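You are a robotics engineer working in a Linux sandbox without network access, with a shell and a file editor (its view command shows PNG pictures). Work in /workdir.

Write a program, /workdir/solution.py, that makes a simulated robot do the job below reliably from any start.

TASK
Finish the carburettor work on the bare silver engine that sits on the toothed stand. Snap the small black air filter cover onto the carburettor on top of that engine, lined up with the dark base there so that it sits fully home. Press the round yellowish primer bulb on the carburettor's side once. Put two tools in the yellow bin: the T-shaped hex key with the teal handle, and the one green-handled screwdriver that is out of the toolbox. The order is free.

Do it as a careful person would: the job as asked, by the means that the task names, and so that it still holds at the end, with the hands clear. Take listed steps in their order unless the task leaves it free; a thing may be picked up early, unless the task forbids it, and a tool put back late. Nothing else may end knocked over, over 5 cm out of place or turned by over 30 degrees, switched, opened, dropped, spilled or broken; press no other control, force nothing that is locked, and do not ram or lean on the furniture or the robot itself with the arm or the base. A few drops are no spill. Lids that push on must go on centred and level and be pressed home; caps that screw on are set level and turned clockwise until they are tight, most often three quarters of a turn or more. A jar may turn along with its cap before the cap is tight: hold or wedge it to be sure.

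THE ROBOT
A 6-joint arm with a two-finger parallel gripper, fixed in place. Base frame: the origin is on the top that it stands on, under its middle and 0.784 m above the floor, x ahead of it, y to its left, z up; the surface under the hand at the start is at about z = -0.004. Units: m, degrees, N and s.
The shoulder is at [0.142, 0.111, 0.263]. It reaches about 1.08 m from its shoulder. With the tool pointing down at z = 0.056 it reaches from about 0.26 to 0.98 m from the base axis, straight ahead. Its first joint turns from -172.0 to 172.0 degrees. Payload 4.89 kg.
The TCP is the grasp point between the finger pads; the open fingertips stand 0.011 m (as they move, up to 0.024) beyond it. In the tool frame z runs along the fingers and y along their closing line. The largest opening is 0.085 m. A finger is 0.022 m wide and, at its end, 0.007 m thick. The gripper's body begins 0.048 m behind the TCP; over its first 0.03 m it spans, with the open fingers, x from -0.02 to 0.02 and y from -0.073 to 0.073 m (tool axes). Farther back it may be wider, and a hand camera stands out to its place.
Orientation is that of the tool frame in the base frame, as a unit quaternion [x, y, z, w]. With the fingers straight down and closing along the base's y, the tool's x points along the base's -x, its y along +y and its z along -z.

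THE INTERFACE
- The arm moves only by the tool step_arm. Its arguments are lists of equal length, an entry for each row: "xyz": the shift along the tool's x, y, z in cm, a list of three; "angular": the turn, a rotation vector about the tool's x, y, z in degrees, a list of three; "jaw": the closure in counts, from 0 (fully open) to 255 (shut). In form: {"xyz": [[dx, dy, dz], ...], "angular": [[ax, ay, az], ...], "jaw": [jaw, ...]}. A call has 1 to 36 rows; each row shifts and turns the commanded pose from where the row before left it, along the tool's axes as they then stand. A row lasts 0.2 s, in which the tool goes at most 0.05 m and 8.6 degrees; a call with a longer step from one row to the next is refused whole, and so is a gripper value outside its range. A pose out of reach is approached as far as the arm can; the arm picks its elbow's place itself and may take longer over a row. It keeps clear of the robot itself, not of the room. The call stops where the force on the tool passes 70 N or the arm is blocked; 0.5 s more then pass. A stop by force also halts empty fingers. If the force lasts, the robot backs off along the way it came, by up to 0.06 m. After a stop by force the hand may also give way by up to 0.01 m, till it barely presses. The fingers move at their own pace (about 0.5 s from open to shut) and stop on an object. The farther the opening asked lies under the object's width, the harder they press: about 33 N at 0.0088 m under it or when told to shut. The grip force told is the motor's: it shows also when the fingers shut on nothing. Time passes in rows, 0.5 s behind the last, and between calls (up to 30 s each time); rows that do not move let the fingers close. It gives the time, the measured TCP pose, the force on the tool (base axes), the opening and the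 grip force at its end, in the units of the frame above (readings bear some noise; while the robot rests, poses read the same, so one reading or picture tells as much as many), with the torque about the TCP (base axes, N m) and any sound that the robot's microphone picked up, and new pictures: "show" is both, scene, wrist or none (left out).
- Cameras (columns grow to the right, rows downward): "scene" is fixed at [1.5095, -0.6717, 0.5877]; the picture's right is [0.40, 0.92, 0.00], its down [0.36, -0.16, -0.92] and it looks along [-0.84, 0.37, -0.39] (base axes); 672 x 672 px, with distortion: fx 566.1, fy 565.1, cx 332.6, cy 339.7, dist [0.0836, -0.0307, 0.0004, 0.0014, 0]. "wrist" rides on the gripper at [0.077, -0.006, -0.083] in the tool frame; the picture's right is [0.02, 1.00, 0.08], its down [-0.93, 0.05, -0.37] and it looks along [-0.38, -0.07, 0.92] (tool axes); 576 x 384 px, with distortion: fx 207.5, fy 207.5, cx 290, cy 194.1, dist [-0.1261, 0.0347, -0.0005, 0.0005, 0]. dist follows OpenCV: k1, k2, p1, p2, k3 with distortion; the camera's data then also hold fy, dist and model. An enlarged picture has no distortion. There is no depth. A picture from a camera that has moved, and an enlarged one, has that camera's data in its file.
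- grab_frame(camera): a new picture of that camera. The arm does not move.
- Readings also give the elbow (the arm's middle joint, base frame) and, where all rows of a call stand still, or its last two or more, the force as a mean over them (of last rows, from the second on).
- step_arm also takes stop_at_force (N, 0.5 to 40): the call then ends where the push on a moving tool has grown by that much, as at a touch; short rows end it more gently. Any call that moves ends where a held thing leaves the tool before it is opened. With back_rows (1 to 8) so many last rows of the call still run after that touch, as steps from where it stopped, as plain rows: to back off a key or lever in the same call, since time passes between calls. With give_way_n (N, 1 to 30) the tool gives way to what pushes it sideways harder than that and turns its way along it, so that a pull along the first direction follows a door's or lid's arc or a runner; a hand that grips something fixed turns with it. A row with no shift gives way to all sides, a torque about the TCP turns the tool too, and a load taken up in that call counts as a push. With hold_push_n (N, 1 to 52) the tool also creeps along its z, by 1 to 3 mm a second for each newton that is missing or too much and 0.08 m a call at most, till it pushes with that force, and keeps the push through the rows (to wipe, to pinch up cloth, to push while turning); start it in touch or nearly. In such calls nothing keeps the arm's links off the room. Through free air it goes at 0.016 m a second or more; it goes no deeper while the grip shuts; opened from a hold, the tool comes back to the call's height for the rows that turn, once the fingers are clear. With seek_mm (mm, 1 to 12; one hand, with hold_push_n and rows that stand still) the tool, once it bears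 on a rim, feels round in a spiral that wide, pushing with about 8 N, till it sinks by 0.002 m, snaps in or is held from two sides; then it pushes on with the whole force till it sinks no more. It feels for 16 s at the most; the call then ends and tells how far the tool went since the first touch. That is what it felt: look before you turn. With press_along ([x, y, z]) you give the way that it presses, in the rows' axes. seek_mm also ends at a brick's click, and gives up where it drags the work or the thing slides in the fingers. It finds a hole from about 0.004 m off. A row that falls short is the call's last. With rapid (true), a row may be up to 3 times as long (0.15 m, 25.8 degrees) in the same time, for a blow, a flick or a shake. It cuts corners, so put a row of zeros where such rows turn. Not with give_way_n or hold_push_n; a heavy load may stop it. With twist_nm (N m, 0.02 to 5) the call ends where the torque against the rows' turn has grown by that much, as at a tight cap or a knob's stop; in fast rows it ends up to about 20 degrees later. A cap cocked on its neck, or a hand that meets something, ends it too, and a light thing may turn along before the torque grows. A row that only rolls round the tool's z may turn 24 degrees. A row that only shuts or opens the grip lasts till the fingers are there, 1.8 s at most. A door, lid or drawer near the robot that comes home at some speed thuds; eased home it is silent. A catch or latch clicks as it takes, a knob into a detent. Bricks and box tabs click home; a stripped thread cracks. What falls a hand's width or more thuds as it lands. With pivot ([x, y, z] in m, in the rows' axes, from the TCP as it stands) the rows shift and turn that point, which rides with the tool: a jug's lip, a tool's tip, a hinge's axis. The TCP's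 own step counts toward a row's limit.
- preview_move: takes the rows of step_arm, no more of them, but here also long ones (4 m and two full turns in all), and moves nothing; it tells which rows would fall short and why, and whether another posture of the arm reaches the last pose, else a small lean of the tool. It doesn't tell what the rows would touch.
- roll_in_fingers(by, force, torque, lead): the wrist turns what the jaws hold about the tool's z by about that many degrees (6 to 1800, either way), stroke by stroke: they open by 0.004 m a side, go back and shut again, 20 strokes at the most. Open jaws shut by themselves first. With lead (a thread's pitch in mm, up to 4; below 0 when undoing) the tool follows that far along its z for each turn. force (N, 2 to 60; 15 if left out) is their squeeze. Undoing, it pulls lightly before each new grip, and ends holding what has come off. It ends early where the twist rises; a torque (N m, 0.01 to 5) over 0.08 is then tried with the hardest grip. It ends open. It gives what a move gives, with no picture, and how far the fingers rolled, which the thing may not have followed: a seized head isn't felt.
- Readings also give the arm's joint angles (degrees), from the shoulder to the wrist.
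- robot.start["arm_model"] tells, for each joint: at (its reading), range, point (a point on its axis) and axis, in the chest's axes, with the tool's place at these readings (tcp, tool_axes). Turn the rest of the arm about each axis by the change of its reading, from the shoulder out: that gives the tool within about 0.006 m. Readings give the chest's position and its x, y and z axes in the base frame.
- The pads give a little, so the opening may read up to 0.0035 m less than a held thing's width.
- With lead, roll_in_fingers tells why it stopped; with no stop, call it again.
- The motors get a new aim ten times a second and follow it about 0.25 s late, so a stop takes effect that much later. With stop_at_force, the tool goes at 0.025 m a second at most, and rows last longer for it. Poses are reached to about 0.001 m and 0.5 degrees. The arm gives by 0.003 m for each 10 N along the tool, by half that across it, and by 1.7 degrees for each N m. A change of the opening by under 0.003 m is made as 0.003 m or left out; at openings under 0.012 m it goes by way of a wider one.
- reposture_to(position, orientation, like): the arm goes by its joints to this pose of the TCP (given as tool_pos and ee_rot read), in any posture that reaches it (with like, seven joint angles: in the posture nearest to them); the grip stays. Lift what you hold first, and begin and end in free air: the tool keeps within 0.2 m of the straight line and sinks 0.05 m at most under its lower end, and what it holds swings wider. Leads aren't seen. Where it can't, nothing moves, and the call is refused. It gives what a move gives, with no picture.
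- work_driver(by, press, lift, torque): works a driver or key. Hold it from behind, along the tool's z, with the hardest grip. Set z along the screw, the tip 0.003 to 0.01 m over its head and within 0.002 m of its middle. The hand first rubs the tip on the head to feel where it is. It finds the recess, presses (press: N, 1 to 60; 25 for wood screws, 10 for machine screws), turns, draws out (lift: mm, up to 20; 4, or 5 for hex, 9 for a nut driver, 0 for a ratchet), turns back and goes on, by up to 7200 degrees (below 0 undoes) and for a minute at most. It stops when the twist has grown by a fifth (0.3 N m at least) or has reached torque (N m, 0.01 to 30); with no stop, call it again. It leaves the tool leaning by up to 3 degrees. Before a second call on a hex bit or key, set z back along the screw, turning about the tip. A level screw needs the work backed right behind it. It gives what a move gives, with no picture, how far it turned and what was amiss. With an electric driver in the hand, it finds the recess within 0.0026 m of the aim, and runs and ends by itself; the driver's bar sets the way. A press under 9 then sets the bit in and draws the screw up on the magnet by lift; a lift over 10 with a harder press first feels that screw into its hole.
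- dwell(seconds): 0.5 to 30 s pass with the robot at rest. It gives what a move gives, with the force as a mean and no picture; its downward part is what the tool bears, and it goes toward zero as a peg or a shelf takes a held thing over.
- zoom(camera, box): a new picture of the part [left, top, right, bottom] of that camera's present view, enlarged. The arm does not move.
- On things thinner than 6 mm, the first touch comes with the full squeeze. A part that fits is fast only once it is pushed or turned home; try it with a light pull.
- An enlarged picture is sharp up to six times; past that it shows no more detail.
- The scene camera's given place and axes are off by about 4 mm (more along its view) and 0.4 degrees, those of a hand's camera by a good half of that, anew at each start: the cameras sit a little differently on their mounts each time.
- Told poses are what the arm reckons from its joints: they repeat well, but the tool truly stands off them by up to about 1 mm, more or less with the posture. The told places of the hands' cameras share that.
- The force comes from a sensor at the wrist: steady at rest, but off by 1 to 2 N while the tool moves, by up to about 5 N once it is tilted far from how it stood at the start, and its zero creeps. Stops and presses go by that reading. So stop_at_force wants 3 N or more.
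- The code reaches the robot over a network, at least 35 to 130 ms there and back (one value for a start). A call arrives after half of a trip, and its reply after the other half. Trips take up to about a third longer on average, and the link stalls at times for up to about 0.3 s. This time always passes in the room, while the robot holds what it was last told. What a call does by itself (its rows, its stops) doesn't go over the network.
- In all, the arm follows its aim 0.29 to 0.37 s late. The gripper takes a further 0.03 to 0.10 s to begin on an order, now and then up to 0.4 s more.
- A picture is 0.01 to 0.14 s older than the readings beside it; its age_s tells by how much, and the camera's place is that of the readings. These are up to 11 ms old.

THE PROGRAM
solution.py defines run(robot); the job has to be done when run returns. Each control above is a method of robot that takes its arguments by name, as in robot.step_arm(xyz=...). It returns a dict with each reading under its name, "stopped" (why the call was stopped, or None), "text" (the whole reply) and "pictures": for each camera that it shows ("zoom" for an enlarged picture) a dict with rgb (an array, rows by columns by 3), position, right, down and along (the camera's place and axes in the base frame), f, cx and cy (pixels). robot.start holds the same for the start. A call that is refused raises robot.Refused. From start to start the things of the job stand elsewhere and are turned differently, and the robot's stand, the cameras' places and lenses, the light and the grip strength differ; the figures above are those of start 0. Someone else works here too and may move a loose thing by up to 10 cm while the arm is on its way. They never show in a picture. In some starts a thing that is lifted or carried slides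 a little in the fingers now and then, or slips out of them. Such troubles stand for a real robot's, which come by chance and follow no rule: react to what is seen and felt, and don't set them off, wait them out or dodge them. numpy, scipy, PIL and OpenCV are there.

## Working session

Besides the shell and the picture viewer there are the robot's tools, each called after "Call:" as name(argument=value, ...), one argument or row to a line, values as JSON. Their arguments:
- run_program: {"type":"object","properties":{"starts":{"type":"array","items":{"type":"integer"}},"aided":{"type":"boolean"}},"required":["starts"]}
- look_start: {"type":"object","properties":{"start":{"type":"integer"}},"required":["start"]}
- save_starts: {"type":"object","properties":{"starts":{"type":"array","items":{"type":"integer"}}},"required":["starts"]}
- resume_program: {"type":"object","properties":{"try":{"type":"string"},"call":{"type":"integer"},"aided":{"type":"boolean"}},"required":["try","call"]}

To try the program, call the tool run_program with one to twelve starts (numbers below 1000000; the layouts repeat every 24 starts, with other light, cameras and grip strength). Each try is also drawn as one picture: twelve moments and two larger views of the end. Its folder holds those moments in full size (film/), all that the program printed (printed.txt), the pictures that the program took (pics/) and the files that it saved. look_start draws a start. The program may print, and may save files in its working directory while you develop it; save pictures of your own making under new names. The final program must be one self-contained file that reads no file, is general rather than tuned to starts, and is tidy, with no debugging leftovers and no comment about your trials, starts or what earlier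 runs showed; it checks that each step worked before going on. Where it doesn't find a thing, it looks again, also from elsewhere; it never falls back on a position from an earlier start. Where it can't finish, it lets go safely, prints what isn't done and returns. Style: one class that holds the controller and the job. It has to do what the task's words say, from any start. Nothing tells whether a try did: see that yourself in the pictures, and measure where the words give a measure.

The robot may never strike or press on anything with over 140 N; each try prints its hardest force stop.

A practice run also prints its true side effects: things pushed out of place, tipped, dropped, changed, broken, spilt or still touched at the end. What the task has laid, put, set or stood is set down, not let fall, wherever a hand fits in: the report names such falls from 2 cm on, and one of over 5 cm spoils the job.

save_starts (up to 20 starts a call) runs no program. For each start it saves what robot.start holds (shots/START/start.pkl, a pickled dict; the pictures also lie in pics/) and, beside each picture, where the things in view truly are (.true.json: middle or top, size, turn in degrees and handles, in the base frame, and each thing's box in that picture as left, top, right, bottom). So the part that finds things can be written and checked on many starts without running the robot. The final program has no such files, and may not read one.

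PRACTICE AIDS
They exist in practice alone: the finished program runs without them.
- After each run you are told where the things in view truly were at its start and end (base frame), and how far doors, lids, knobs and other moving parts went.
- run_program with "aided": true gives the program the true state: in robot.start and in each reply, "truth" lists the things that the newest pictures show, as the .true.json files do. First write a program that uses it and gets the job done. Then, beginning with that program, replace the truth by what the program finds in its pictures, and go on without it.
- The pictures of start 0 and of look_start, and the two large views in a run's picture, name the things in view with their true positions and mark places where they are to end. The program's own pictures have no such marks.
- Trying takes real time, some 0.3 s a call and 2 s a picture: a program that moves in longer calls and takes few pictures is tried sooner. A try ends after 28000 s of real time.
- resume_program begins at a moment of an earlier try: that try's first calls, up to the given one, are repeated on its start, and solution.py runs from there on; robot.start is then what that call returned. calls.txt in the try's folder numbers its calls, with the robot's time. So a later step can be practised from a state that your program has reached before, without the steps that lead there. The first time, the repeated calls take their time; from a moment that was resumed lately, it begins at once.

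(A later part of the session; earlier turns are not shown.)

Call:
run_program(
  starts=[83,84,85,86,87,88,89,90,91,92,93,94],
  aided=true,
)

```text
start 83: the program ran to its end; ended at 373 s after 225 calls; force stops 0; side effects: none; picture: runs/043_start83/film.png
truly, at the start (base frame, m): carburettor middle [0.522, -0.199, 0.261], turned 58.0 degrees; primer bulb middle [0.533, -0.158, 0.258], slid to -0.0 (shut 0.0, open 0.006); four millimetre tee hex key middle [0.813, 0.165, 0.0], turned 179.0 degrees; parts bin middle [0.889, -0.508, 0.049], turned -23.0 degrees; short green screwdriver middle [0.914, -0.257, 0.0], turned 31.0 degrees; right carburettor screw middle [0.51, -0.171, 0.258], turned 58.0 degrees; throttle lever middle [0.5, -0.164, 0.258], turned to -0.0 degrees (shut 0.0, open 60.0); left carburettor screw middle [0.522, -0.198, 0.258], turned 58.0 degrees; choke lever middle [0.552, -0.221, 0.27], turned to 0.0 degrees (shut 0.0, open 40.0); intake block middle [0.516, -0.184, 0.233], turned 58.0 degrees; spark plug middle [0.46, -0.142, 0.182], turned 58.0 degrees; stop switch wire middle [0.448, -0.267, 0.204]; bare engine middle [0.529, -0.205, 0.197], turned 58.0 degrees; starter cup middle [0.543, -0.211, 0.194], turned to 0.0 degrees (shut 0.0, open 360.0); sprocket engine stand middle [0.527, -0.19, 0.062], turned 93.0 degrees
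truly, at the end (base frame, m): carburettor middle [0.521, -0.2, 0.261], turned 59.0 degrees; primer bulb middle [0.531, -0.159, 0.258], slid to -0.0 (shut 0.0, open 0.006); four millimetre tee hex key middle [0.899, -0.524, 0.004], turned -82.0 degrees; parts bin middle [0.891, -0.508, 0.049], turned -22.0 degrees; short green screwdriver middle [0.859, -0.552, 0.004], turned 101.0 degrees; air filter cover middle [0.523, -0.206, 0.295], turned -121.0 degrees; choke lever middle [0.551, -0.222, 0.27], turned to 0.0 degrees (shut 0.0, open 40.0); right carburettor screw middle [0.509, -0.172, 0.258], turned 59.0 degrees; throttle lever middle [0.499, -0.165, 0.258], turned to -0.0 degrees (shut 0.0, open 60.0); intake block middle [0.515, -0.185, 0.233], turned 59.0 degrees; starter cup middle [0.543, -0.211, 0.194], turned to 0.0 degrees (shut 0.0, open 360.0); bare engine middle [0.528, -0.205, 0.197], turned 59.0 degrees; stop switch wire middle [0.449, -0.268, 0.204]; spark plug middle [0.458, -0.143, 0.182], turned 59.0 degrees; sprocket engine stand middle [0.527, -0.19, 0.062], turned 93.0 degrees
truly, parts that move: primer bulb slides from 0 (shut) to 6 (open) mm: -0 at the start, -0 to 6 on the way, -0 at the end; throttle lever turns from 0 (shut) to 60 (open) degrees: -0 at the start, -0 to -0 on the way, -0 at the end; choke lever turns from 0 (shut) to 40 (open) degrees: 0 at the start, 0 to 0 on the way, 0 at the end; starter cup turns from 0 (shut) to 360 (open) degrees: 0 at the start, 0 to 0 on the way, 0 at the end; teal pliers handle turns from 0 (shut) to 32 (open) degrees: -0 at the start, -0 to -0 on the way, -0 at the end

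start 84: the program ran to its end; ended at 364 s after 191 calls; force stops 0; side effects: none; picture: runs/043_start84/film.png
truly, at the start (base frame, m): carburettor middle [0.849, -0.231, 0.261], turned -78.0 degrees; primer bulb middle [0.87, -0.268, 0.258], slid to -0.0 (shut 0.0, open 0.006); four millimetre tee hex key middle [0.757, -0.697, 0.0], turned 76.0 degrees; parts bin middle [0.306, -0.284, 0.052], turned 124.0 degrees; short green screwdriver middle [0.696, -0.485, 0.0], turned 132.0 degrees
truly, at the end (base frame, m): carburettor middle [0.848, -0.23, 0.261], turned -78.0 degrees; primer bulb middle [0.869, -0.267, 0.258], slid to -0.0 (shut 0.0, open 0.006); parts bin middle [0.306, -0.284, 0.052], turned 124.0 degrees; air filter cover middle [0.843, -0.226, 0.295], turned 101.0 degrees; choke lever middle [0.811, -0.234, 0.27], turned to 0.0 degrees (shut 0.0, open 40.0); throttle lever middle [0.888, -0.24, 0.258], turned to -0.0 degrees (shut 0.0, open 60.0); intake block middle [0.863, -0.237, 0.233], turned -78.0 degrees; starter cup middle [0.825, -0.237, 0.194], turned to -0.0 degrees (shut 0.0, open 360.0); bare engine middle [0.84, -0.231, 0.197], turned -78.0 degrees; stop switch wire middle [0.855, -0.131, 0.204]; spark plug middle [0.933, -0.229, 0.182], turned -78.0 degrees; sprocket engine stand middle [0.852, -0.241, 0.062], turned -43.0 degrees
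truly, parts that move: primer bulb slides from 0 (shut) to 6 (open) mm: -0 at the start, -0 to 5.8 on the way, -0 at the end; choke lever turns from 0 (shut) to 40 (open) degrees: 0 at the start, 0 to 0 on the way, 0 at the end; throttle lever turns from 0 (shut) to 60 (open) degrees: -0 at the start, -0 to -0 on the way, -0 at the end; starter cup turns from 0 (shut) to 360 (open) degrees: 0 at the start, 0 to 0 on the way, -0 at the end

start 85: the program ran to its end; ended at 439 s after 232 calls; force stops 0; side effects: none; picture: runs/043_start85/film.png
truly, at the start (base frame, m): carburettor middle [0.863, 0.365, 0.264], turned -37.0 degrees; primer bulb middle [0.903, 0.35, 0.261], slid to -0.0 (shut 0.0, open 0.006); four millimetre tee hex key middle [1.064, -0.073, 0.003], turned 80.0 degrees; parts bin middle [0.515, -0.047, 0.06], turned -99.0 degrees; short green screwdriver middle [0.737, -0.056, 0.003], turned 37.0 degrees; tin lid middle [0.352, 0.528, 0.09], turned 12.0 degrees; wire brush middle [0.357, 0.561, 0.076], turned 171.0 degrees; glue tube middle [0.397, 0.547, 0.068], turned -168.0 degrees; sealant tube middle [0.336, 0.549, 0.068], turned -2.0 degrees; spark plug socket middle [0.363, 0.579, 0.075], turned 171.0 degrees
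truly, at the end (base frame, m): carburettor middle [0.862, 0.366, 0.264], turned -38.0 degrees; primer bulb middle [0.902, 0.351, 0.261], slid to -0.0 (shut 0.0, open 0.006); parts bin middle [0.515, -0.047, 0.06], turned -99.0 degrees; air filter cover middle [0.856, 0.365, 0.298], turned 142.0 degrees; choke lever middle [0.837, 0.339, 0.273], turned to 0.0 degrees (shut 0.0, open 40.0); throttle lever middle [0.899, 0.384, 0.261], turned to -0.0 degrees (shut 0.0, open 60.0); intake block middle [0.877, 0.37, 0.236], turned -37.0 degrees; starter cup middle [0.848, 0.345, 0.197], turned to 0.0 degrees (shut 0.0, open 360.0); bare engine middle [0.856, 0.359, 0.2], turned -37.0 degrees; stop switch wire middle [0.802, 0.445, 0.207]; spark plug middle [0.925, 0.421, 0.185], turned -37.0 degrees; sprocket engine stand middle [0.872, 0.36, 0.065], turned -2.0 degrees
truly, parts that move: primer bulb slides from 0 (shut) to 6 (open) mm: -0 at the start, -0 to 6 on the way, -0 at the end; choke lever turns from 0 (shut) to 40 (open) degrees: 0 at the start, 0 to 0 on the way, 0 at the end; throttle lever turns from 0 (shut) to 60 (open) degrees: -0 at the start, -0 to -0 on the way, -0 at the end; starter cup turns from 0 (shut) to 360 (open) degrees: 0 at the start, 0 to 0 on the way, 0 at the end; red pliers handle turns from 0 (shut) to 32 (open) degrees: 0 at the start, 0 to 0 on the way, 0 at the end
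Trying again: the air filter cover slipped out of the fingers.
Trying again: the air filter cover slipped out of the fingers.

start 86: the program ran to its end; ended at 362 s after 177 calls; force stops 0; side effects: none; picture: runs/043_start86/film.png
truly, at the start (base frame, m): carburettor middle [0.491, -0.226, 0.26], turned 58.0 degrees; primer bulb middle [0.502, -0.185, 0.257], slid to -0.0 (shut 0.0, open 0.006); four millimetre tee hex key middle [0.674, -0.015, -0.001], turned 54.0 degrees; parts bin middle [0.788, -0.42, 0.051], turned 39.0 degrees; short green screwdriver middle [0.828, -0.158, -0.001], turned 9.0 degrees; choke lever middle [0.521, -0.248, 0.269], turned to 0.0 degrees (shut 0.0, open 40.0); left carburettor screw middle [0.491, -0.225, 0.257], turned 58.0 degrees; right carburettor screw middle [0.479, -0.198, 0.257], turned 58.0 degrees; throttle lever middle [0.47, -0.191, 0.257], turned to -0.0 degrees (shut 0.0, open 60.0); intake block middle [0.485, -0.211, 0.232], turned 58.0 degrees; stop switch wire middle [0.417, -0.293, 0.203]; starter cup middle [0.512, -0.238, 0.193], turned to 0.0 degrees (shut 0.0, open 360.0); bare engine middle [0.497, -0.232, 0.196], turned 58.0 degrees; spark plug middle [0.429, -0.168, 0.181], turned 58.0 degrees; sprocket engine stand middle [0.495, -0.217, 0.061], turned 93.0 degrees
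truly, at the end (base frame, m): carburettor middle [0.489, -0.226, 0.26], turned 57.0 degrees; primer bulb middle [0.501, -0.185, 0.257], slid to -0.0 (shut 0.0, open 0.006); four millimetre tee hex key middle [0.795, -0.437, 0.003], turned -71.0 degrees; parts bin middle [0.788, -0.42, 0.051], turned 39.0 degrees; short green screwdriver middle [0.836, -0.439, 0.003], turned 109.0 degrees; air filter cover middle [0.49, -0.232, 0.294], turned -123.0 degrees; choke lever middle [0.518, -0.249, 0.269], turned to 0.0 degrees (shut 0.0, open 40.0); throttle lever middle [0.468, -0.19, 0.257], turned to -0.0 degrees (shut 0.0, open 60.0); intake block middle [0.484, -0.211, 0.232], turned 58.0 degrees; starter cup middle [0.512, -0.238, 0.193], turned to -0.0 degrees (shut 0.0, open 360.0); bare engine middle [0.497, -0.232, 0.196], turned 58.0 degrees; stop switch wire middle [0.417, -0.293, 0.203]; spark plug middle [0.429, -0.169, 0.181], turned 58.0 degrees; sprocket engine stand middle [0.495, -0.217, 0.061], turned 93.0 degrees
truly, parts that move: primer bulb slides from 0 (shut) to 6 (open) mm: -0 at the start, -0 to 6 on the way, -0 at the end; choke lever turns from 0 (shut) to 40 (open) degrees: 0 at the start, 0 to 0 on the way, 0 at the end; throttle lever turns from 0 (shut) to 60 (open) degrees: -0 at the start, -0 to -0 on the way, -0 at the end; starter cup turns from 0 (shut) to 360 (open) degrees: 0 at the start, 0 to 0 on the way, -0 at the end; red pliers handle turns from 0 (shut) to 32 (open) degrees: 0 at the start, 0 to 0 on the way, 0 at the end

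start 87: the program ran to its end; ended at 339 s after 192 calls; force stops 0; side effects: none; picture: runs/043_start87/film.png
truly, at the start (base frame, m): carburettor middle [0.883, -0.198, 0.268], turned -74.0 degrees; primer bulb middle [0.907, -0.233, 0.265], slid to -0.0 (shut 0.0, open 0.006); four millimetre tee hex key middle [0.812, -0.657, 0.008], turned 77.0 degrees; parts bin middle [0.395, -0.303, 0.061], turned -128.0 degrees; short green screwdriver middle [0.674, -0.484, 0.007], turned 142.0 degrees
truly, at the end (base frame, m): carburettor middle [0.883, -0.197, 0.268], turned -75.0 degrees; primer bulb middle [0.905, -0.233, 0.265], slid to -0.0 (shut 0.0, open 0.006); parts bin middle [0.395, -0.303, 0.061], turned -128.0 degrees; air filter cover middle [0.877, -0.194, 0.303], turned 106.0 degrees; choke lever middle [0.846, -0.203, 0.278], turned to 0.0 degrees (shut 0.0, open 40.0); right carburettor screw middle [0.912, -0.207, 0.265], turned -74.0 degrees; throttle lever middle [0.923, -0.205, 0.265], turned to -0.0 degrees (shut 0.0, open 60.0); intake block middle [0.898, -0.203, 0.24], turned -74.0 degrees; starter cup middle [0.86, -0.205, 0.201], turned to -0.0 degrees (shut 0.0, open 360.0); stop switch wire middle [0.883, -0.097, 0.211]; bare engine middle [0.875, -0.198, 0.204], turned -74.0 degrees; spark plug middle [0.967, -0.19, 0.189], turned -74.0 degrees; sprocket engine stand middle [0.887, -0.207, 0.069], turned -39.0 degrees
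truly, parts that move: primer bulb slides from 0 (shut) to 6 (open) mm: -0 at the start, -0 to 5.8 on the way, -0 at the end; choke lever turns from 0 (shut) to 40 (open) degrees: 0 at the start, 0 to 0 on the way, 0 at the end; throttle lever turns from 0 (shut) to 60 (open) degrees: -0 at the start, -0 to -0 on the way, -0 at the end; starter cup turns from 0 (shut) to 360 (open) degrees: 0 at the start, 0 to 0 on the way, -0 at the end; teal pliers handle turns from 0 (shut) to 32 (open) degrees: -0 at the start, -0 to -0 on the way, -0 at the end; red pliers handle turns from 0 (shut) to 32 (open) degrees: 0 at the start, 0 to 0 on the way, 0 at the end

start 88: the program ran to its end; ended at 288 s after 155 calls; force stops 0; side effects: none; picture: runs/043_start88/film.png
truly, at the start (base frame, m): carburettor middle [0.427, -0.193, 0.263], turned 55.0 degrees; primer bulb middle [0.44, -0.152, 0.26], slid to -0.0 (shut 0.0, open 0.006); four millimetre tee hex key middle [0.468, 0.133, 0.003], turned 107.0 degrees; parts bin middle [0.674, -0.38, 0.053], turned -156.0 degrees; short green screwdriver middle [0.657, 0.003, 0.002], turned -57.0 degrees; choke lever middle [0.456, -0.217, 0.272], turned to 0.0 degrees (shut 0.0, open 40.0); stop switch wire middle [0.349, -0.256, 0.206]; right carburettor screw middle [0.417, -0.165, 0.26], turned 55.0 degrees; throttle lever middle [0.408, -0.157, 0.26], turned to -0.0 degrees (shut 0.0, open 60.0); intake block middle [0.422, -0.178, 0.235], turned 55.0 degrees; starter cup middle [0.447, -0.207, 0.196], turned to 0.0 degrees (shut 0.0, open 360.0); bare engine middle [0.433, -0.199, 0.199], turned 55.0 degrees; spark plug middle [0.369, -0.132, 0.184], turned 55.0 degrees
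truly, at the end (base frame, m): carburettor middle [0.427, -0.194, 0.263], turned 56.0 degrees; primer bulb middle [0.44, -0.153, 0.26], slid to -0.0 (shut 0.0, open 0.006); four millimetre tee hex key middle [0.687, -0.383, 0.006], turned -36.0 degrees; parts bin middle [0.674, -0.38, 0.053], turned -156.0 degrees; short green screwdriver middle [0.665, -0.429, 0.006], turned 145.0 degrees; air filter cover middle [0.428, -0.2, 0.297], turned -125.0 degrees; choke lever middle [0.456, -0.217, 0.272], turned to 0.0 degrees (shut 0.0, open 40.0); throttle lever middle [0.407, -0.158, 0.26], turned to -0.0 degrees (shut 0.0, open 60.0); intake block middle [0.421, -0.179, 0.235], turned 55.0 degrees; starter cup middle [0.447, -0.206, 0.196], turned to -0.0 degrees (shut 0.0, open 360.0); bare engine middle [0.433, -0.199, 0.199], turned 55.0 degrees; stop switch wire middle [0.349, -0.257, 0.206]; spark plug middle [0.368, -0.133, 0.184], turned 55.0 degrees; sprocket engine stand middle [0.432, -0.184, 0.064], turned 90.0 degrees
truly, parts that move: primer bulb slides from 0 (shut) to 6 (open) mm: -0 at the start, -0 to 6 on the way, -0 at the end; choke lever turns from 0 (shut) to 40 (open) degrees: 0 at the start, 0 to 0 on the way, 0 at the end; throttle lever turns from 0 (shut) to 60 (open) degrees: -0 at the start, -0 to -0 on the way, -0 at the end; starter cup turns from 0 (shut) to 360 (open) degrees: 0 at the start, 0 to 0 on the way, -0 at the end

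start 89: the program ran to its end; ended at 355 s after 202 calls; force stops 0; side effects: none; picture: runs/043_start89/film.png
truly, at the start (base frame, m): carburettor middle [0.853, -0.359, 0.267], turned -82.0 degrees; primer bulb middle [0.87, -0.398, 0.264], slid to -0.0 (shut 0.0, open 0.006); four millimetre tee hex key middle [0.787, -0.715, 0.006], turned -70.0 degrees; parts bin middle [0.344, -0.193, 0.06], turned 152.0 degrees; short green screwdriver middle [0.539, -0.562, 0.006], turned -159.0 degrees; tin lid middle [0.607, 0.117, 0.092], turned -32.0 degrees; wire brush middle [0.633, 0.136, 0.079], turned 126.0 degrees; glue tube middle [0.651, 0.099, 0.071], turned 147.0 degrees; spark plug socket middle [0.65, 0.145, 0.078], turned 126.0 degrees; spark plug boot middle [0.844, 0.144, 0.158], turned -105.0 degrees; sealant tube middle [0.61, 0.143, 0.071], turned -47.0 degrees; teal screwdriver middle [0.646, 0.18, 0.075], turned 159.0 degrees; engine cover middle [0.84, 0.089, 0.1], turned -105.0 degrees; nine millimetre combination spanner middle [0.691, 0.18, 0.068], turned -124.0 degrees; short tee spanner middle [0.669, 0.264, 0.087], turned 71.0 degrees; cleaning brush middle [0.545, 0.191, 0.049], turned 16.0 degrees
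truly, at the end (base frame, m): carburettor middle [0.853, -0.358, 0.267], turned -83.0 degrees; primer bulb middle [0.871, -0.397, 0.264], slid to -0.0 (shut 0.0, open 0.006); parts bin middle [0.344, -0.193, 0.06], turned 152.0 degrees; air filter cover middle [0.848, -0.354, 0.301], turned 97.0 degrees; choke lever middle [0.816, -0.359, 0.276], turned to 0.0 degrees (shut 0.0, open 40.0); throttle lever middle [0.892, -0.372, 0.264], turned to -0.0 degrees (shut 0.0, open 60.0); intake block middle [0.866, -0.366, 0.239], turned -82.0 degrees; starter cup middle [0.829, -0.363, 0.199], turned to -0.0 degrees (shut 0.0, open 360.0); bare engine middle [0.844, -0.358, 0.203], turned -82.0 degrees; stop switch wire middle [0.867, -0.26, 0.209]; spark plug middle [0.937, -0.364, 0.187], turned -82.0 degrees; sprocket engine stand middle [0.855, -0.369, 0.068], turned -47.0 degrees
truly, parts that move: primer bulb slides from 0 (shut) to 6 (open) mm: -0 at the start, -0 to 5.9 on the way, -0 at the end; choke lever turns from 0 (shut) to 40 (open) degrees: 0 at the start, 0 to 0 on the way, 0 at the end; throttle lever turns from 0 (shut) to 60 (open) degrees: -0 at the start, -0 to -0 on the way, -0 at the end; starter cup turns from 0 (shut) to 360 (open) degrees: 0 at the start, 0 to 0 on the way, -0 at the end; toolbox lid turns from 0 (shut) to 180 (open) degrees: 180 at the start, 180 to 180 on the way, 180 at the end; red pliers handle turns from 0 (shut) to 32 (open) degrees: 0 at the start, 0 to 0 on the way, 0 at the end
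Trying again: the air filter cover slipped out of the fingers.

start 90: the program ran to its end; ended at 440 s after 203 calls; force stops 0; side effects: none; picture: runs/043_start90/film.png
truly, at the start (base frame, m): carburettor middle [0.35, -0.81, 0.262], turned -130.0 degrees; primer bulb middle [0.334, -0.85, 0.258], slid to -0.0 (shut 0.0, open 0.006); four millimetre tee hex key middle [0.033, -1.108, 0.001], turned -108.0 degrees; parts bin middle [0.099, -0.329, 0.05], turned 83.0 degrees; short green screwdriver middle [0.144, -0.731, 0.001], turned -143.0 degrees
truly, at the end (base frame, m): carburettor middle [0.352, -0.811, 0.262], turned -130.0 degrees; primer bulb middle [0.335, -0.85, 0.258], slid to -0.0 (shut 0.0, open 0.006); parts bin middle [0.1, -0.329, 0.05], turned 83.0 degrees; air filter cover middle [0.351, -0.805, 0.296], turned 50.0 degrees; choke lever middle [0.325, -0.785, 0.271], turned to 0.0 degrees (shut 0.0, open 40.0); intake block middle [0.355, -0.826, 0.233], turned -129.0 degrees; stop switch wire middle [0.432, -0.753, 0.204]; starter cup middle [0.331, -0.795, 0.194], turned to -0.0 degrees (shut 0.0, open 360.0); bare engine middle [0.345, -0.804, 0.197], turned -129.0 degrees; sprocket engine stand middle [0.344, -0.819, 0.062], turned -95.0 degrees
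truly, parts that move: primer bulb slides from 0 (shut) to 6 (open) mm: -0 at the start, -0 to 6 on the way, -0 at the end; choke lever turns from 0 (shut) to 40 (open) degrees: 0 at the start, 0 to 0 on the way, 0 at the end; starter cup turns from 0 (shut) to 360 (open) degrees: 0 at the start, 0 to 0 on the way, -0 at the end; throttle lever turns from 0 (shut) to 60 (open) degrees: -0 at the start, -0 to -0 on the way, -0 at the end

start 91: the program ran to its end; ended at 401 s after 168 calls; force stops 0; side effects: none; picture: runs/043_start91/film.png
truly, at the start (base frame, m): carburettor middle [0.842, -0.295, 0.266], turned -82.0 degrees; primer bulb middle [0.859, -0.334, 0.262], slid to -0.0 (shut 0.0, open 0.006); four millimetre tee hex key middle [0.73, -0.694, 0.005], turned 80.0 degrees; parts bin middle [0.314, -0.307, 0.06], turned -91.0 degrees; short green screwdriver middle [0.512, -0.565, 0.005], turned 88.0 degrees
truly, at the end (base frame, m): carburettor middle [0.843, -0.294, 0.266], turned -83.0 degrees; primer bulb middle [0.861, -0.332, 0.262], slid to -0.0 (shut 0.0, open 0.006); parts bin middle [0.314, -0.307, 0.06], turned -91.0 degrees; air filter cover middle [0.838, -0.29, 0.3], turned 97.0 degrees; choke lever middle [0.806, -0.295, 0.275], turned to 0.0 degrees (shut 0.0, open 40.0); intake block middle [0.856, -0.302, 0.237], turned -82.0 degrees; starter cup middle [0.817, -0.299, 0.198], turned to -0.0 degrees (shut 0.0, open 360.0); bare engine middle [0.833, -0.294, 0.201], turned -82.0 degrees; stop switch wire middle [0.856, -0.196, 0.208]; sprocket engine stand middle [0.844, -0.305, 0.066], turned -47.0 degrees
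truly, parts that move: primer bulb slides from 0 (shut) to 6 (open) mm: -0 at the start, -0 to 6 on the way, -0 at the end; choke lever turns from 0 (shut) to 40 (open) degrees: 0 at the start, 0 to 0 on the way, 0 at the end; starter cup turns from 0 (shut) to 360 (open) degrees: -0 at the start, -0 to -0 on the way, -0 at the end; throttle lever turns from 0 (shut) to 60 (open) degrees: -0 at the start, -0 to -0 on the way, -0 at the end; teal pliers handle turns from 0 (shut) to 32 (open) degrees: -0 at the start, -0 to -0 on the way, -0 at the end

start 92: the program ran to its end; ended at 336 s after 154 calls; force stops 0; side effects: none; picture: runs/043_start92/film.png
truly, at the start (base frame, m): carburettor middle [0.851, -0.231, 0.269], turned -75.0 degrees; primer bulb middle [0.873, -0.267, 0.266], slid to -0.0 (shut 0.0, open 0.006); four millimetre tee hex key middle [0.717, -0.617, 0.009], turned -44.0 degrees; parts bin middle [0.466, -0.394, 0.061], turned -68.0 degrees; short green screwdriver middle [0.709, -0.3, 0.008], turned -58.0 degrees; tin lid middle [0.542, 0.207, 0.095], turned -25.0 degrees; wire brush middle [0.566, 0.23, 0.081], turned 134.0 degrees; sealant tube middle [0.542, 0.234, 0.073], turned -39.0 degrees; glue tube middle [0.589, 0.195, 0.073], turned 155.0 degrees; spark plug socket middle [0.581, 0.241, 0.08], turned 134.0 degrees
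truly, at the end (base frame, m): carburettor middle [0.851, -0.23, 0.269], turned -75.0 degrees; primer bulb middle [0.873, -0.266, 0.266], slid to -0.0 (shut 0.0, open 0.006); four millimetre tee hex key middle [0.474, -0.398, 0.012], turned 2.0 degrees; parts bin middle [0.466, -0.394, 0.061], turned -68.0 degrees; short green screwdriver middle [0.489, -0.365, 0.012], turned -8.0 degrees; air filter cover middle [0.845, -0.227, 0.303], turned 105.0 degrees; choke lever middle [0.814, -0.237, 0.278], turned to 0.0 degrees (shut 0.0, open 40.0); throttle lever middle [0.891, -0.238, 0.266], turned to -0.0 degrees (shut 0.0, open 60.0); intake block middle [0.865, -0.236, 0.241], turned -74.0 degrees; starter cup middle [0.827, -0.238, 0.202], turned to -0.0 degrees (shut 0.0, open 360.0); bare engine middle [0.842, -0.232, 0.205], turned -74.0 degrees; stop switch wire middle [0.851, -0.131, 0.212]; spark plug middle [0.934, -0.224, 0.19], turned -74.0 degrees; sprocket engine stand middle [0.854, -0.241, 0.07], turned -40.0 degrees
truly, parts that move: primer bulb slides from 0 (shut) to 6 (open) mm: -0 at the start, -0 to 6 on the way, -0 at the end; choke lever turns from 0 (shut) to 40 (open) degrees: 0 at the start, 0 to 0 on the way, 0 at the end; throttle lever turns from 0 (shut) to 60 (open) degrees: -0 at the start, -0 to -0 on the way, -0 at the end; starter cup turns from 0 (shut) to 360 (open) degrees: 0 at the start, 0 to 0 on the way, -0 at the end; teal pliers handle turns from 0 (shut) to 32 (open) degrees: -0 at the start, -0 to -0 on the way, -0 at the end; red pliers handle turns from 0 (shut) to 32 (open) degrees: 0 at the start, 0 to 0 on the way, 0 at the end

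start 93: the program ran to its end; ended at 496 s after 266 calls; force stops 0; side effects: none; picture: runs/043_start93/film.png
truly, at the start (base frame, m): carburettor middle [0.478, -0.271, 0.269], turned 48.0 degrees; primer bulb middle [0.496, -0.233, 0.266], slid to -0.0 (shut 0.0, open 0.006); four millimetre tee hex key middle [0.768, -0.031, 0.009], turned 171.0 degrees; parts bin middle [0.749, -0.719, 0.063], turned -54.0 degrees; short green screwdriver middle [0.678, -0.344, 0.008], turned -139.0 degrees; choke lever middle [0.504, -0.298, 0.278], turned to 0.0 degrees (shut 0.0, open 40.0); left carburettor screw middle [0.478, -0.271, 0.266], turned 48.0 degrees; right carburettor screw middle [0.471, -0.242, 0.266], turned 48.0 degrees; throttle lever middle [0.463, -0.233, 0.266], turned to -0.0 degrees (shut 0.0, open 60.0); intake block middle [0.475, -0.256, 0.241], turned 48.0 degrees; stop switch wire middle [0.394, -0.326, 0.212]; starter cup middle [0.497, -0.287, 0.202], turned to 0.0 degrees (shut 0.0, open 360.0); bare engine middle [0.483, -0.278, 0.205], turned 48.0 degrees; spark plug middle [0.427, -0.205, 0.19], turned 48.0 degrees; sprocket engine stand middle [0.484, -0.263, 0.07], turned 83.0 degrees
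truly, at the end (base frame, m): carburettor middle [0.477, -0.272, 0.269], turned 48.0 degrees; primer bulb middle [0.495, -0.233, 0.266], slid to -0.0 (shut 0.0, open 0.006); four millimetre tee hex key middle [0.762, -0.723, 0.013], turned 6.0 degrees; parts bin middle [0.748, -0.72, 0.063], turned -53.0 degrees; air filter cover middle [0.477, -0.278, 0.303], turned -131.0 degrees; choke lever middle [0.502, -0.299, 0.278], turned to 0.0 degrees (shut 0.0, open 40.0); right carburettor screw middle [0.471, -0.243, 0.266], turned 49.0 degrees; throttle lever middle [0.462, -0.234, 0.266], turned to -0.0 degrees (shut 0.0, open 60.0); intake block middle [0.474, -0.257, 0.241], turned 49.0 degrees; starter cup middle [0.497, -0.287, 0.202], turned to 0.0 degrees (shut 0.0, open 360.0); bare engine middle [0.483, -0.278, 0.205], turned 49.0 degrees; stop switch wire middle [0.394, -0.326, 0.212]; spark plug middle [0.426, -0.205, 0.19], turned 49.0 degrees; sprocket engine stand middle [0.484, -0.263, 0.07], turned 83.0 degrees
truly, parts that move: primer bulb slides from 0 (shut) to 6 (open) mm: -0 at the start, -0 to 6 on the way, -0 at the end; choke lever turns from 0 (shut) to 40 (open) degrees: 0 at the start, 0 to 0 on the way, 0 at the end; throttle lever turns from 0 (shut) to 60 (open) degrees: -0 at the start, -0 to -0 on the way, -0 at the end; starter cup turns from 0 (shut) to 360 (open) degrees: 0 at the start, 0 to 0 on the way, 0 at the end; red pliers handle turns from 0 (shut) to 32 (open) degrees: 0 at the start, 0 to 0 on the way, 0 at the end
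Trying again: the air filter cover slipped out of the fingers.

start 94: the program ran to its end; ended at 856 s after 525 calls; force stops 0; side effects: none; picture: runs/043_start94/film.png
truly, at the start (base frame, m): carburettor middle [0.482, -0.22, 0.268], turned 54.0 degrees; primer bulb middle [0.496, -0.18, 0.264], slid to -0.0 (shut 0.0, open 0.006); four millimetre tee hex key middle [0.739, 0.027, 0.007], turned -10.0 degrees; parts bin middle [0.846, -0.695, 0.065], turned -57.0 degrees; short green screwdriver middle [0.877, -0.215, 0.006], turned -24.0 degrees; throttle lever middle [0.463, -0.184, 0.264], turned to -0.0 degrees (shut 0.0, open 60.0); spark plug boot middle [0.637, 0.218, 0.151], turned 109.0 degrees; right carburettor screw middle [0.472, -0.192, 0.264], turned 54.0 degrees; ignition lead middle [0.604, 0.19, 0.129]; left carburettor screw middle [0.482, -0.22, 0.264], turned 54.0 degrees; spare engine spark plug middle [0.639, 0.225, 0.131], turned 109.0 degrees; intake block middle [0.477, -0.206, 0.239], turned 54.0 degrees; second engine cover middle [0.606, 0.277, 0.106], turned 109.0 degrees; spark plug middle [0.424, -0.159, 0.188], turned 54.0 degrees; choke lever middle [0.51, -0.245, 0.277], turned to 0.0 degrees (shut 0.0, open 40.0)
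truly, at the end (base frame, m): carburettor middle [0.482, -0.221, 0.268], turned 55.0 degrees; primer bulb middle [0.495, -0.181, 0.264], slid to -0.0 (shut 0.0, open 0.006); four millimetre tee hex key middle [0.799, -0.715, 0.011], turned 59.0 degrees; parts bin middle [0.812, -0.718, 0.065], turned -59.0 degrees; short green screwdriver middle [0.856, -0.695, 0.011], turned 59.0 degrees
truly, parts that move: primer bulb slides from 0 (shut) to 6 (open) mm: -0 at the start, -0 to 6 on the way, -0 at the end; throttle lever turns from 0 (shut) to 60 (open) degrees: -0 at the start, -0 to -0 on the way, -0 at the end; choke lever turns from 0 (shut) to 40 (open) degrees: 0 at the start, 0 to 0 on the way, 0 at the end; starter cup turns from 0 (shut) to 360 (open) degrees: -0 at the start, -0 to -0 on the way, -0 at the end; teal pliers handle turns from 0 (shut) to 32 (open) degrees: -0 at the start, -0 to -0 on the way, -0 at the end
Trying again: the bin is not back in its place.
Trying again: the bin is not back in its place.
Trying again: the bin is not back in its place.
Trying again: the bin is not back in its place.
Trying again: the bin is not back in its place.
Trying again: the bin is not back in its place.
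Trying again: the bin is not back in its place.
Trying again: the bin is not back in its place.
Trying again: the bin is not back in its place.
Trying again: the bin is not back in its place.
Trying again: the bin is not back in its place.
Trying again: the bin is not back in its place.
Not done: putting the bin back.
```

```bash
cd /workdir && python chk.py 043 | grep -v "not back"; grep -v "push\|^\[.*\] base" runs/043_start94/log.txt | cut -c1-170 | head -75
```

```text
043_start83 225 {'key': [13, -11, 12], 'drv': [-13, -52, 12]} 49:click 221:snap | F25 
043_start84 191 {'key': [-13, -9, 12], 'drv': [26, -48, 12]} 57:click 186:snap | F19 
043_start85 232 {'key': [-12, 4, 13], 'drv': [8, 45, 12]} 49:click 228:snap | F19 ['155:stopped in row 4: the held t', '174:stopped in row 4: the held t']
      [155] !! Trying again: the air filter cover slipped out of the fingers.
      [174] !! Trying again: the air filter cover slipped out of the fingers.
043_start86 177 {'key': [-5, -17, 12], 'drv': [25, -44, 12]} 58:click 173:snap | F23 
043_start87 192 {'key': [-24, 10, 13], 'drv': [19, -49, 12]} 57:click 187:snap | F27 
043_start88 155 {'key': [-10, 8, 12], 'drv': [28, 41, 12]} 48:click 151:snap | F21 
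043_start89 202 {'key': [-18, 5, 12], 'drv': [28, 17, 12]} 57:click 197:snap | F20 ['148:stopped in row 4: the held t']
      [148] !! Trying again: the air filter cover slipped out of the fingers.
043_start90 203 {'key': [16, -25, 13], 'drv': [-9, 35, 12]} 41:click 198:snap | F28 
043_start91 168 {'key': [-17, -18, 13], 'drv': [1, -47, 13]} 49:click 165:snap | F29 
043_start92 154 {'key': [6, 5, 12], 'drv': [-18, 32, 12]} 49:click 148:snap | F19 
043_start93 266 {'key': [10, 9, 13], 'drv': [-18, 40, 12]} 50:click 261:snap | F27 ['197:stopped in row 16: the force', '204:stopped in row 4: the held t']
      [204] !! Trying again: the air filter cover slipped out of the fingers.
043_start94 525 {'key': [-9, -9, 13], 'drv': [2, 49, 13]} 60:click 359:snap | F19 
      [525] !! Not done: putting the bin back.
[43] mount [-0.0479  0.0043 -0.2939  2.9095  0.4915  2.324 ] res 0.7274
[55] table 0.0034 -0.0014
[60] bulb True 8.7316 0.0083 0.0
[67] bin [ 0.8454 -0.6907 -0.0014  5.2821] [0.1318 0.2517 0.1361] 0.7813
[67] plan hex key 1.5 None
[72] hex key [ 0.7373  0.0304 -0.0014  6.1061] 1.2377
[77] screwdriver [ 0.8768 -0.2155 -0.0014  5.8578] 1.1565
[82] air filter cover [ 0.3408 -0.3709 -0.0014  1.476 ] 1.3772 1.0515
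[86] bin [ 0.8453 -0.6947 -0.0014 -0.9907] [0.1326 0.2517 0.1369] 0.5195
[86] shift yellow bin 12 (np.float64(1.77), array([-0.1839,  0.1543,  0.    ]))
[88] check bin 142 0.993 1.0
[95] gripped yellow bin 0.0092 [ 2.31  0.69 -0.28] 0.1 [-0.0002  0.0002 -0.0002]
[106] bin [ 0.675  -0.5655 -0.0014 -1.2055] [0.1334 0.2516 0.1377] 0.6961
[111] hex key [ 0.7396  0.0301 -0.0014  6.1085] 1.1331
[111] plan hex key 1.0751 (np.float64(0.0), array([-0.028 , -0.    ,  0.0255]), array([ 0.,  0., -1.]))
[113] hex key [ 0.7403  0.0284 -0.0014  6.0811] 0.9795
[121] gripped hex key 0.0044 [0.02 0.22 0.09] 35.1 [-0.0002 -0.0003  0.0003]
[122] berth [-0.0013 -0.028   0.0285] -60.0 [-0.  0. -1.]
[124] check bin 83 1.0 1.0
[130] put down hex key [-0.0015 -0.0007  0.0012] [-0.54  1.31  4.74]
[138] bin [ 0.6717 -0.5685 -0.0014 -1.2026] [0.1342 0.2501 0.1378] 0.6943
[139] hex key [ 0.6642 -0.5537  0.0016  0.8884] 1.2431
[139] plan screwdriver 1.5661 (np.float64(0.0), array([-0.035 , -0.    ,  0.0257]), array([ 0.,  0., -1.]))
[144] screwdriver [ 0.8771 -0.2153 -0.0014  5.86  ] 1.1769
[144] plan screwdriver 1.5661 (np.float64(0.0), array([-0.035 , -0.    ,  0.0257]), array([ 0.,  0., -1.]))
[146] screwdriver [ 0.8767 -0.2152 -0.0014  5.8659] 1.1879
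[153] gripped screwdriver 0.0189 [-0.56  0.25  0.11] 38.7 [-0.0002  0.0002  0.0002]
[154] berth [0.0097 0.02   0.0289] -60.0 [ 0.1163 -0.0939 -0.9888]
[156] check bin 68 1.0 1.0
[163] put down screwdriver [-0.0003 -0.0021  0.0014] [-0.03  0.59  4.67]
[171] bin [ 0.6711 -0.5684 -0.0014 -1.2042] [0.135  0.2486 0.1378] 0.7674
[172] screwdriver [ 0.7179 -0.5466  0.0021  0.887 ] 1.3384
[176] bin [ 0.6711 -0.5685 -0.0014 -1.2053] [0.1358 0.2487 0.1381] 0.8067
[176] astray [-0.1742  0.1261  0.     -0.2145]
[176] shift yellow bin 12 (np.float64(1.26), array([ 0.1651, -0.1414,  0.    ]))
[178] check bin 160 1.0 1.0
[186] gripped yellow bin 0.01 [ 1.7   0.34 -1.37] 0.0 [-0.0003  0.0009 -0.0002]
[197] bin [ 0.811  -0.7184 -0.0014 -1.034 ] [0.1366 0.2502 0.1389] 0.7233
[197] astray [-0.0344 -0.0237  0.     -0.0433]
[197] !! Trying again: the bin is not back in its place.
[203] bin [ 0.8104 -0.7183 -0.0014 -1.0355] [0.1368 0.2503 0.1391] 0.7497
[203] astray [-0.0349 -0.0237  0.     -0.0448]
[203] shift yellow bin 12 (np.float64(1.21), array([0.0332, 0.0203, 0.    ]))
[205] check bin 159 1.0 1.0
[212] gripped yellow bin 0.0088 [ 1.58  0.34 -0.81] 0.0 [ 0.0003  0.0002 -0.0001]
[223] bin [ 0.8109 -0.7181 -0.0014 -1.0362] [0.1369 0.2506 0.1393] 0.7211
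[223] astray [-0.0344 -0.0234  0.     -0.0455]
[223] !! Trying again: the bin is not back in its place.
[229] bin [ 0.8104 -0.7186 -0.0014 -1.0367] [0.1372 0.2507 0.1394] 0.7749
[229] astray [-0.0349 -0.0239  0.     -0.046 ]
[229] shift yellow bin 12 (np.float64(1.2), array([0.0332, 0.0205, 0.    ]))
[231] check bin 158 1.0 1.0
[239] gripped yellow bin 0.0092 [ 1.6   0.2  -1.92] 0.1 [-0.0008  0.0001 -0.0002]
[250] bin [ 0.8107 -0.7182 -0.0014 -1.0357] [0.1373 0.2506 0.1396] 0.7241
[250] astray [-0.0346 -0.0235  0.     -0.045 ]
[250] !! Trying again: the bin is not back in its place.
[256] bin [ 0.8103 -0.7186 -0.0014 -1.0374] [0.1374 0.2506 0.1396] 0.7689
[256] astray [-0.035  -0.0239  0.     -0.0466]
[256] shift yellow bin 12 (np.float64(1.2), array([0.0333, 0.0204, 0.    ]))
[258] check bin 159 1.0 1.0
[266] gripped yellow bin 0.0095 [ 1.43  0.57 -1.53] 0.0 [0.0002 0.0001 0.0004]
[277] bin [ 0.8107 -0.718  -0.0014 -1.0351] [0.1372 0.2504 0.1396] 0.7049
[277] astray [-0.0346 -0.0234  0.     -0.0444]
[277] !! Trying again: the bin is not back in its place.
[283] bin [ 0.8104 -0.7184 -0.0014 -1.0384] [0.1373 0.2504 0.1396] 0.7557
[283] astray [-0.0349 -0.0237  0.     -0.0477]
[283] shift yellow bin 12 (np.float64(1.2), array([0.0331, 0.0201, 0.    ]))
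[285] check bin 159 1.0 1.0
[293] gripped yellow bin 0.01 [ 1.4   0.24 -1.08] 0.1 [-0.0003  0.0001  0.0003]
[304] bin [ 0.8107 -0.7179 -0.0014 -1.0356] [0.1372 0.2504 0.1397] 0.7065
[304] astray [-0.0346 -0.0233  0.     -0.0449]
[304] !! Trying again: the bin is not back in its place.
[310] bin [ 0.8103 -0.7186 -0.0014 -1.0379] [0.1373 0.2504 0.1397] 0.7771
[310] astray [-0.035  -0.0239  0.     -0.0472]
[310] shift yellow bin 12 (np.float64(1.2), array([0.0333, 0.0203, 0.    ]))
```

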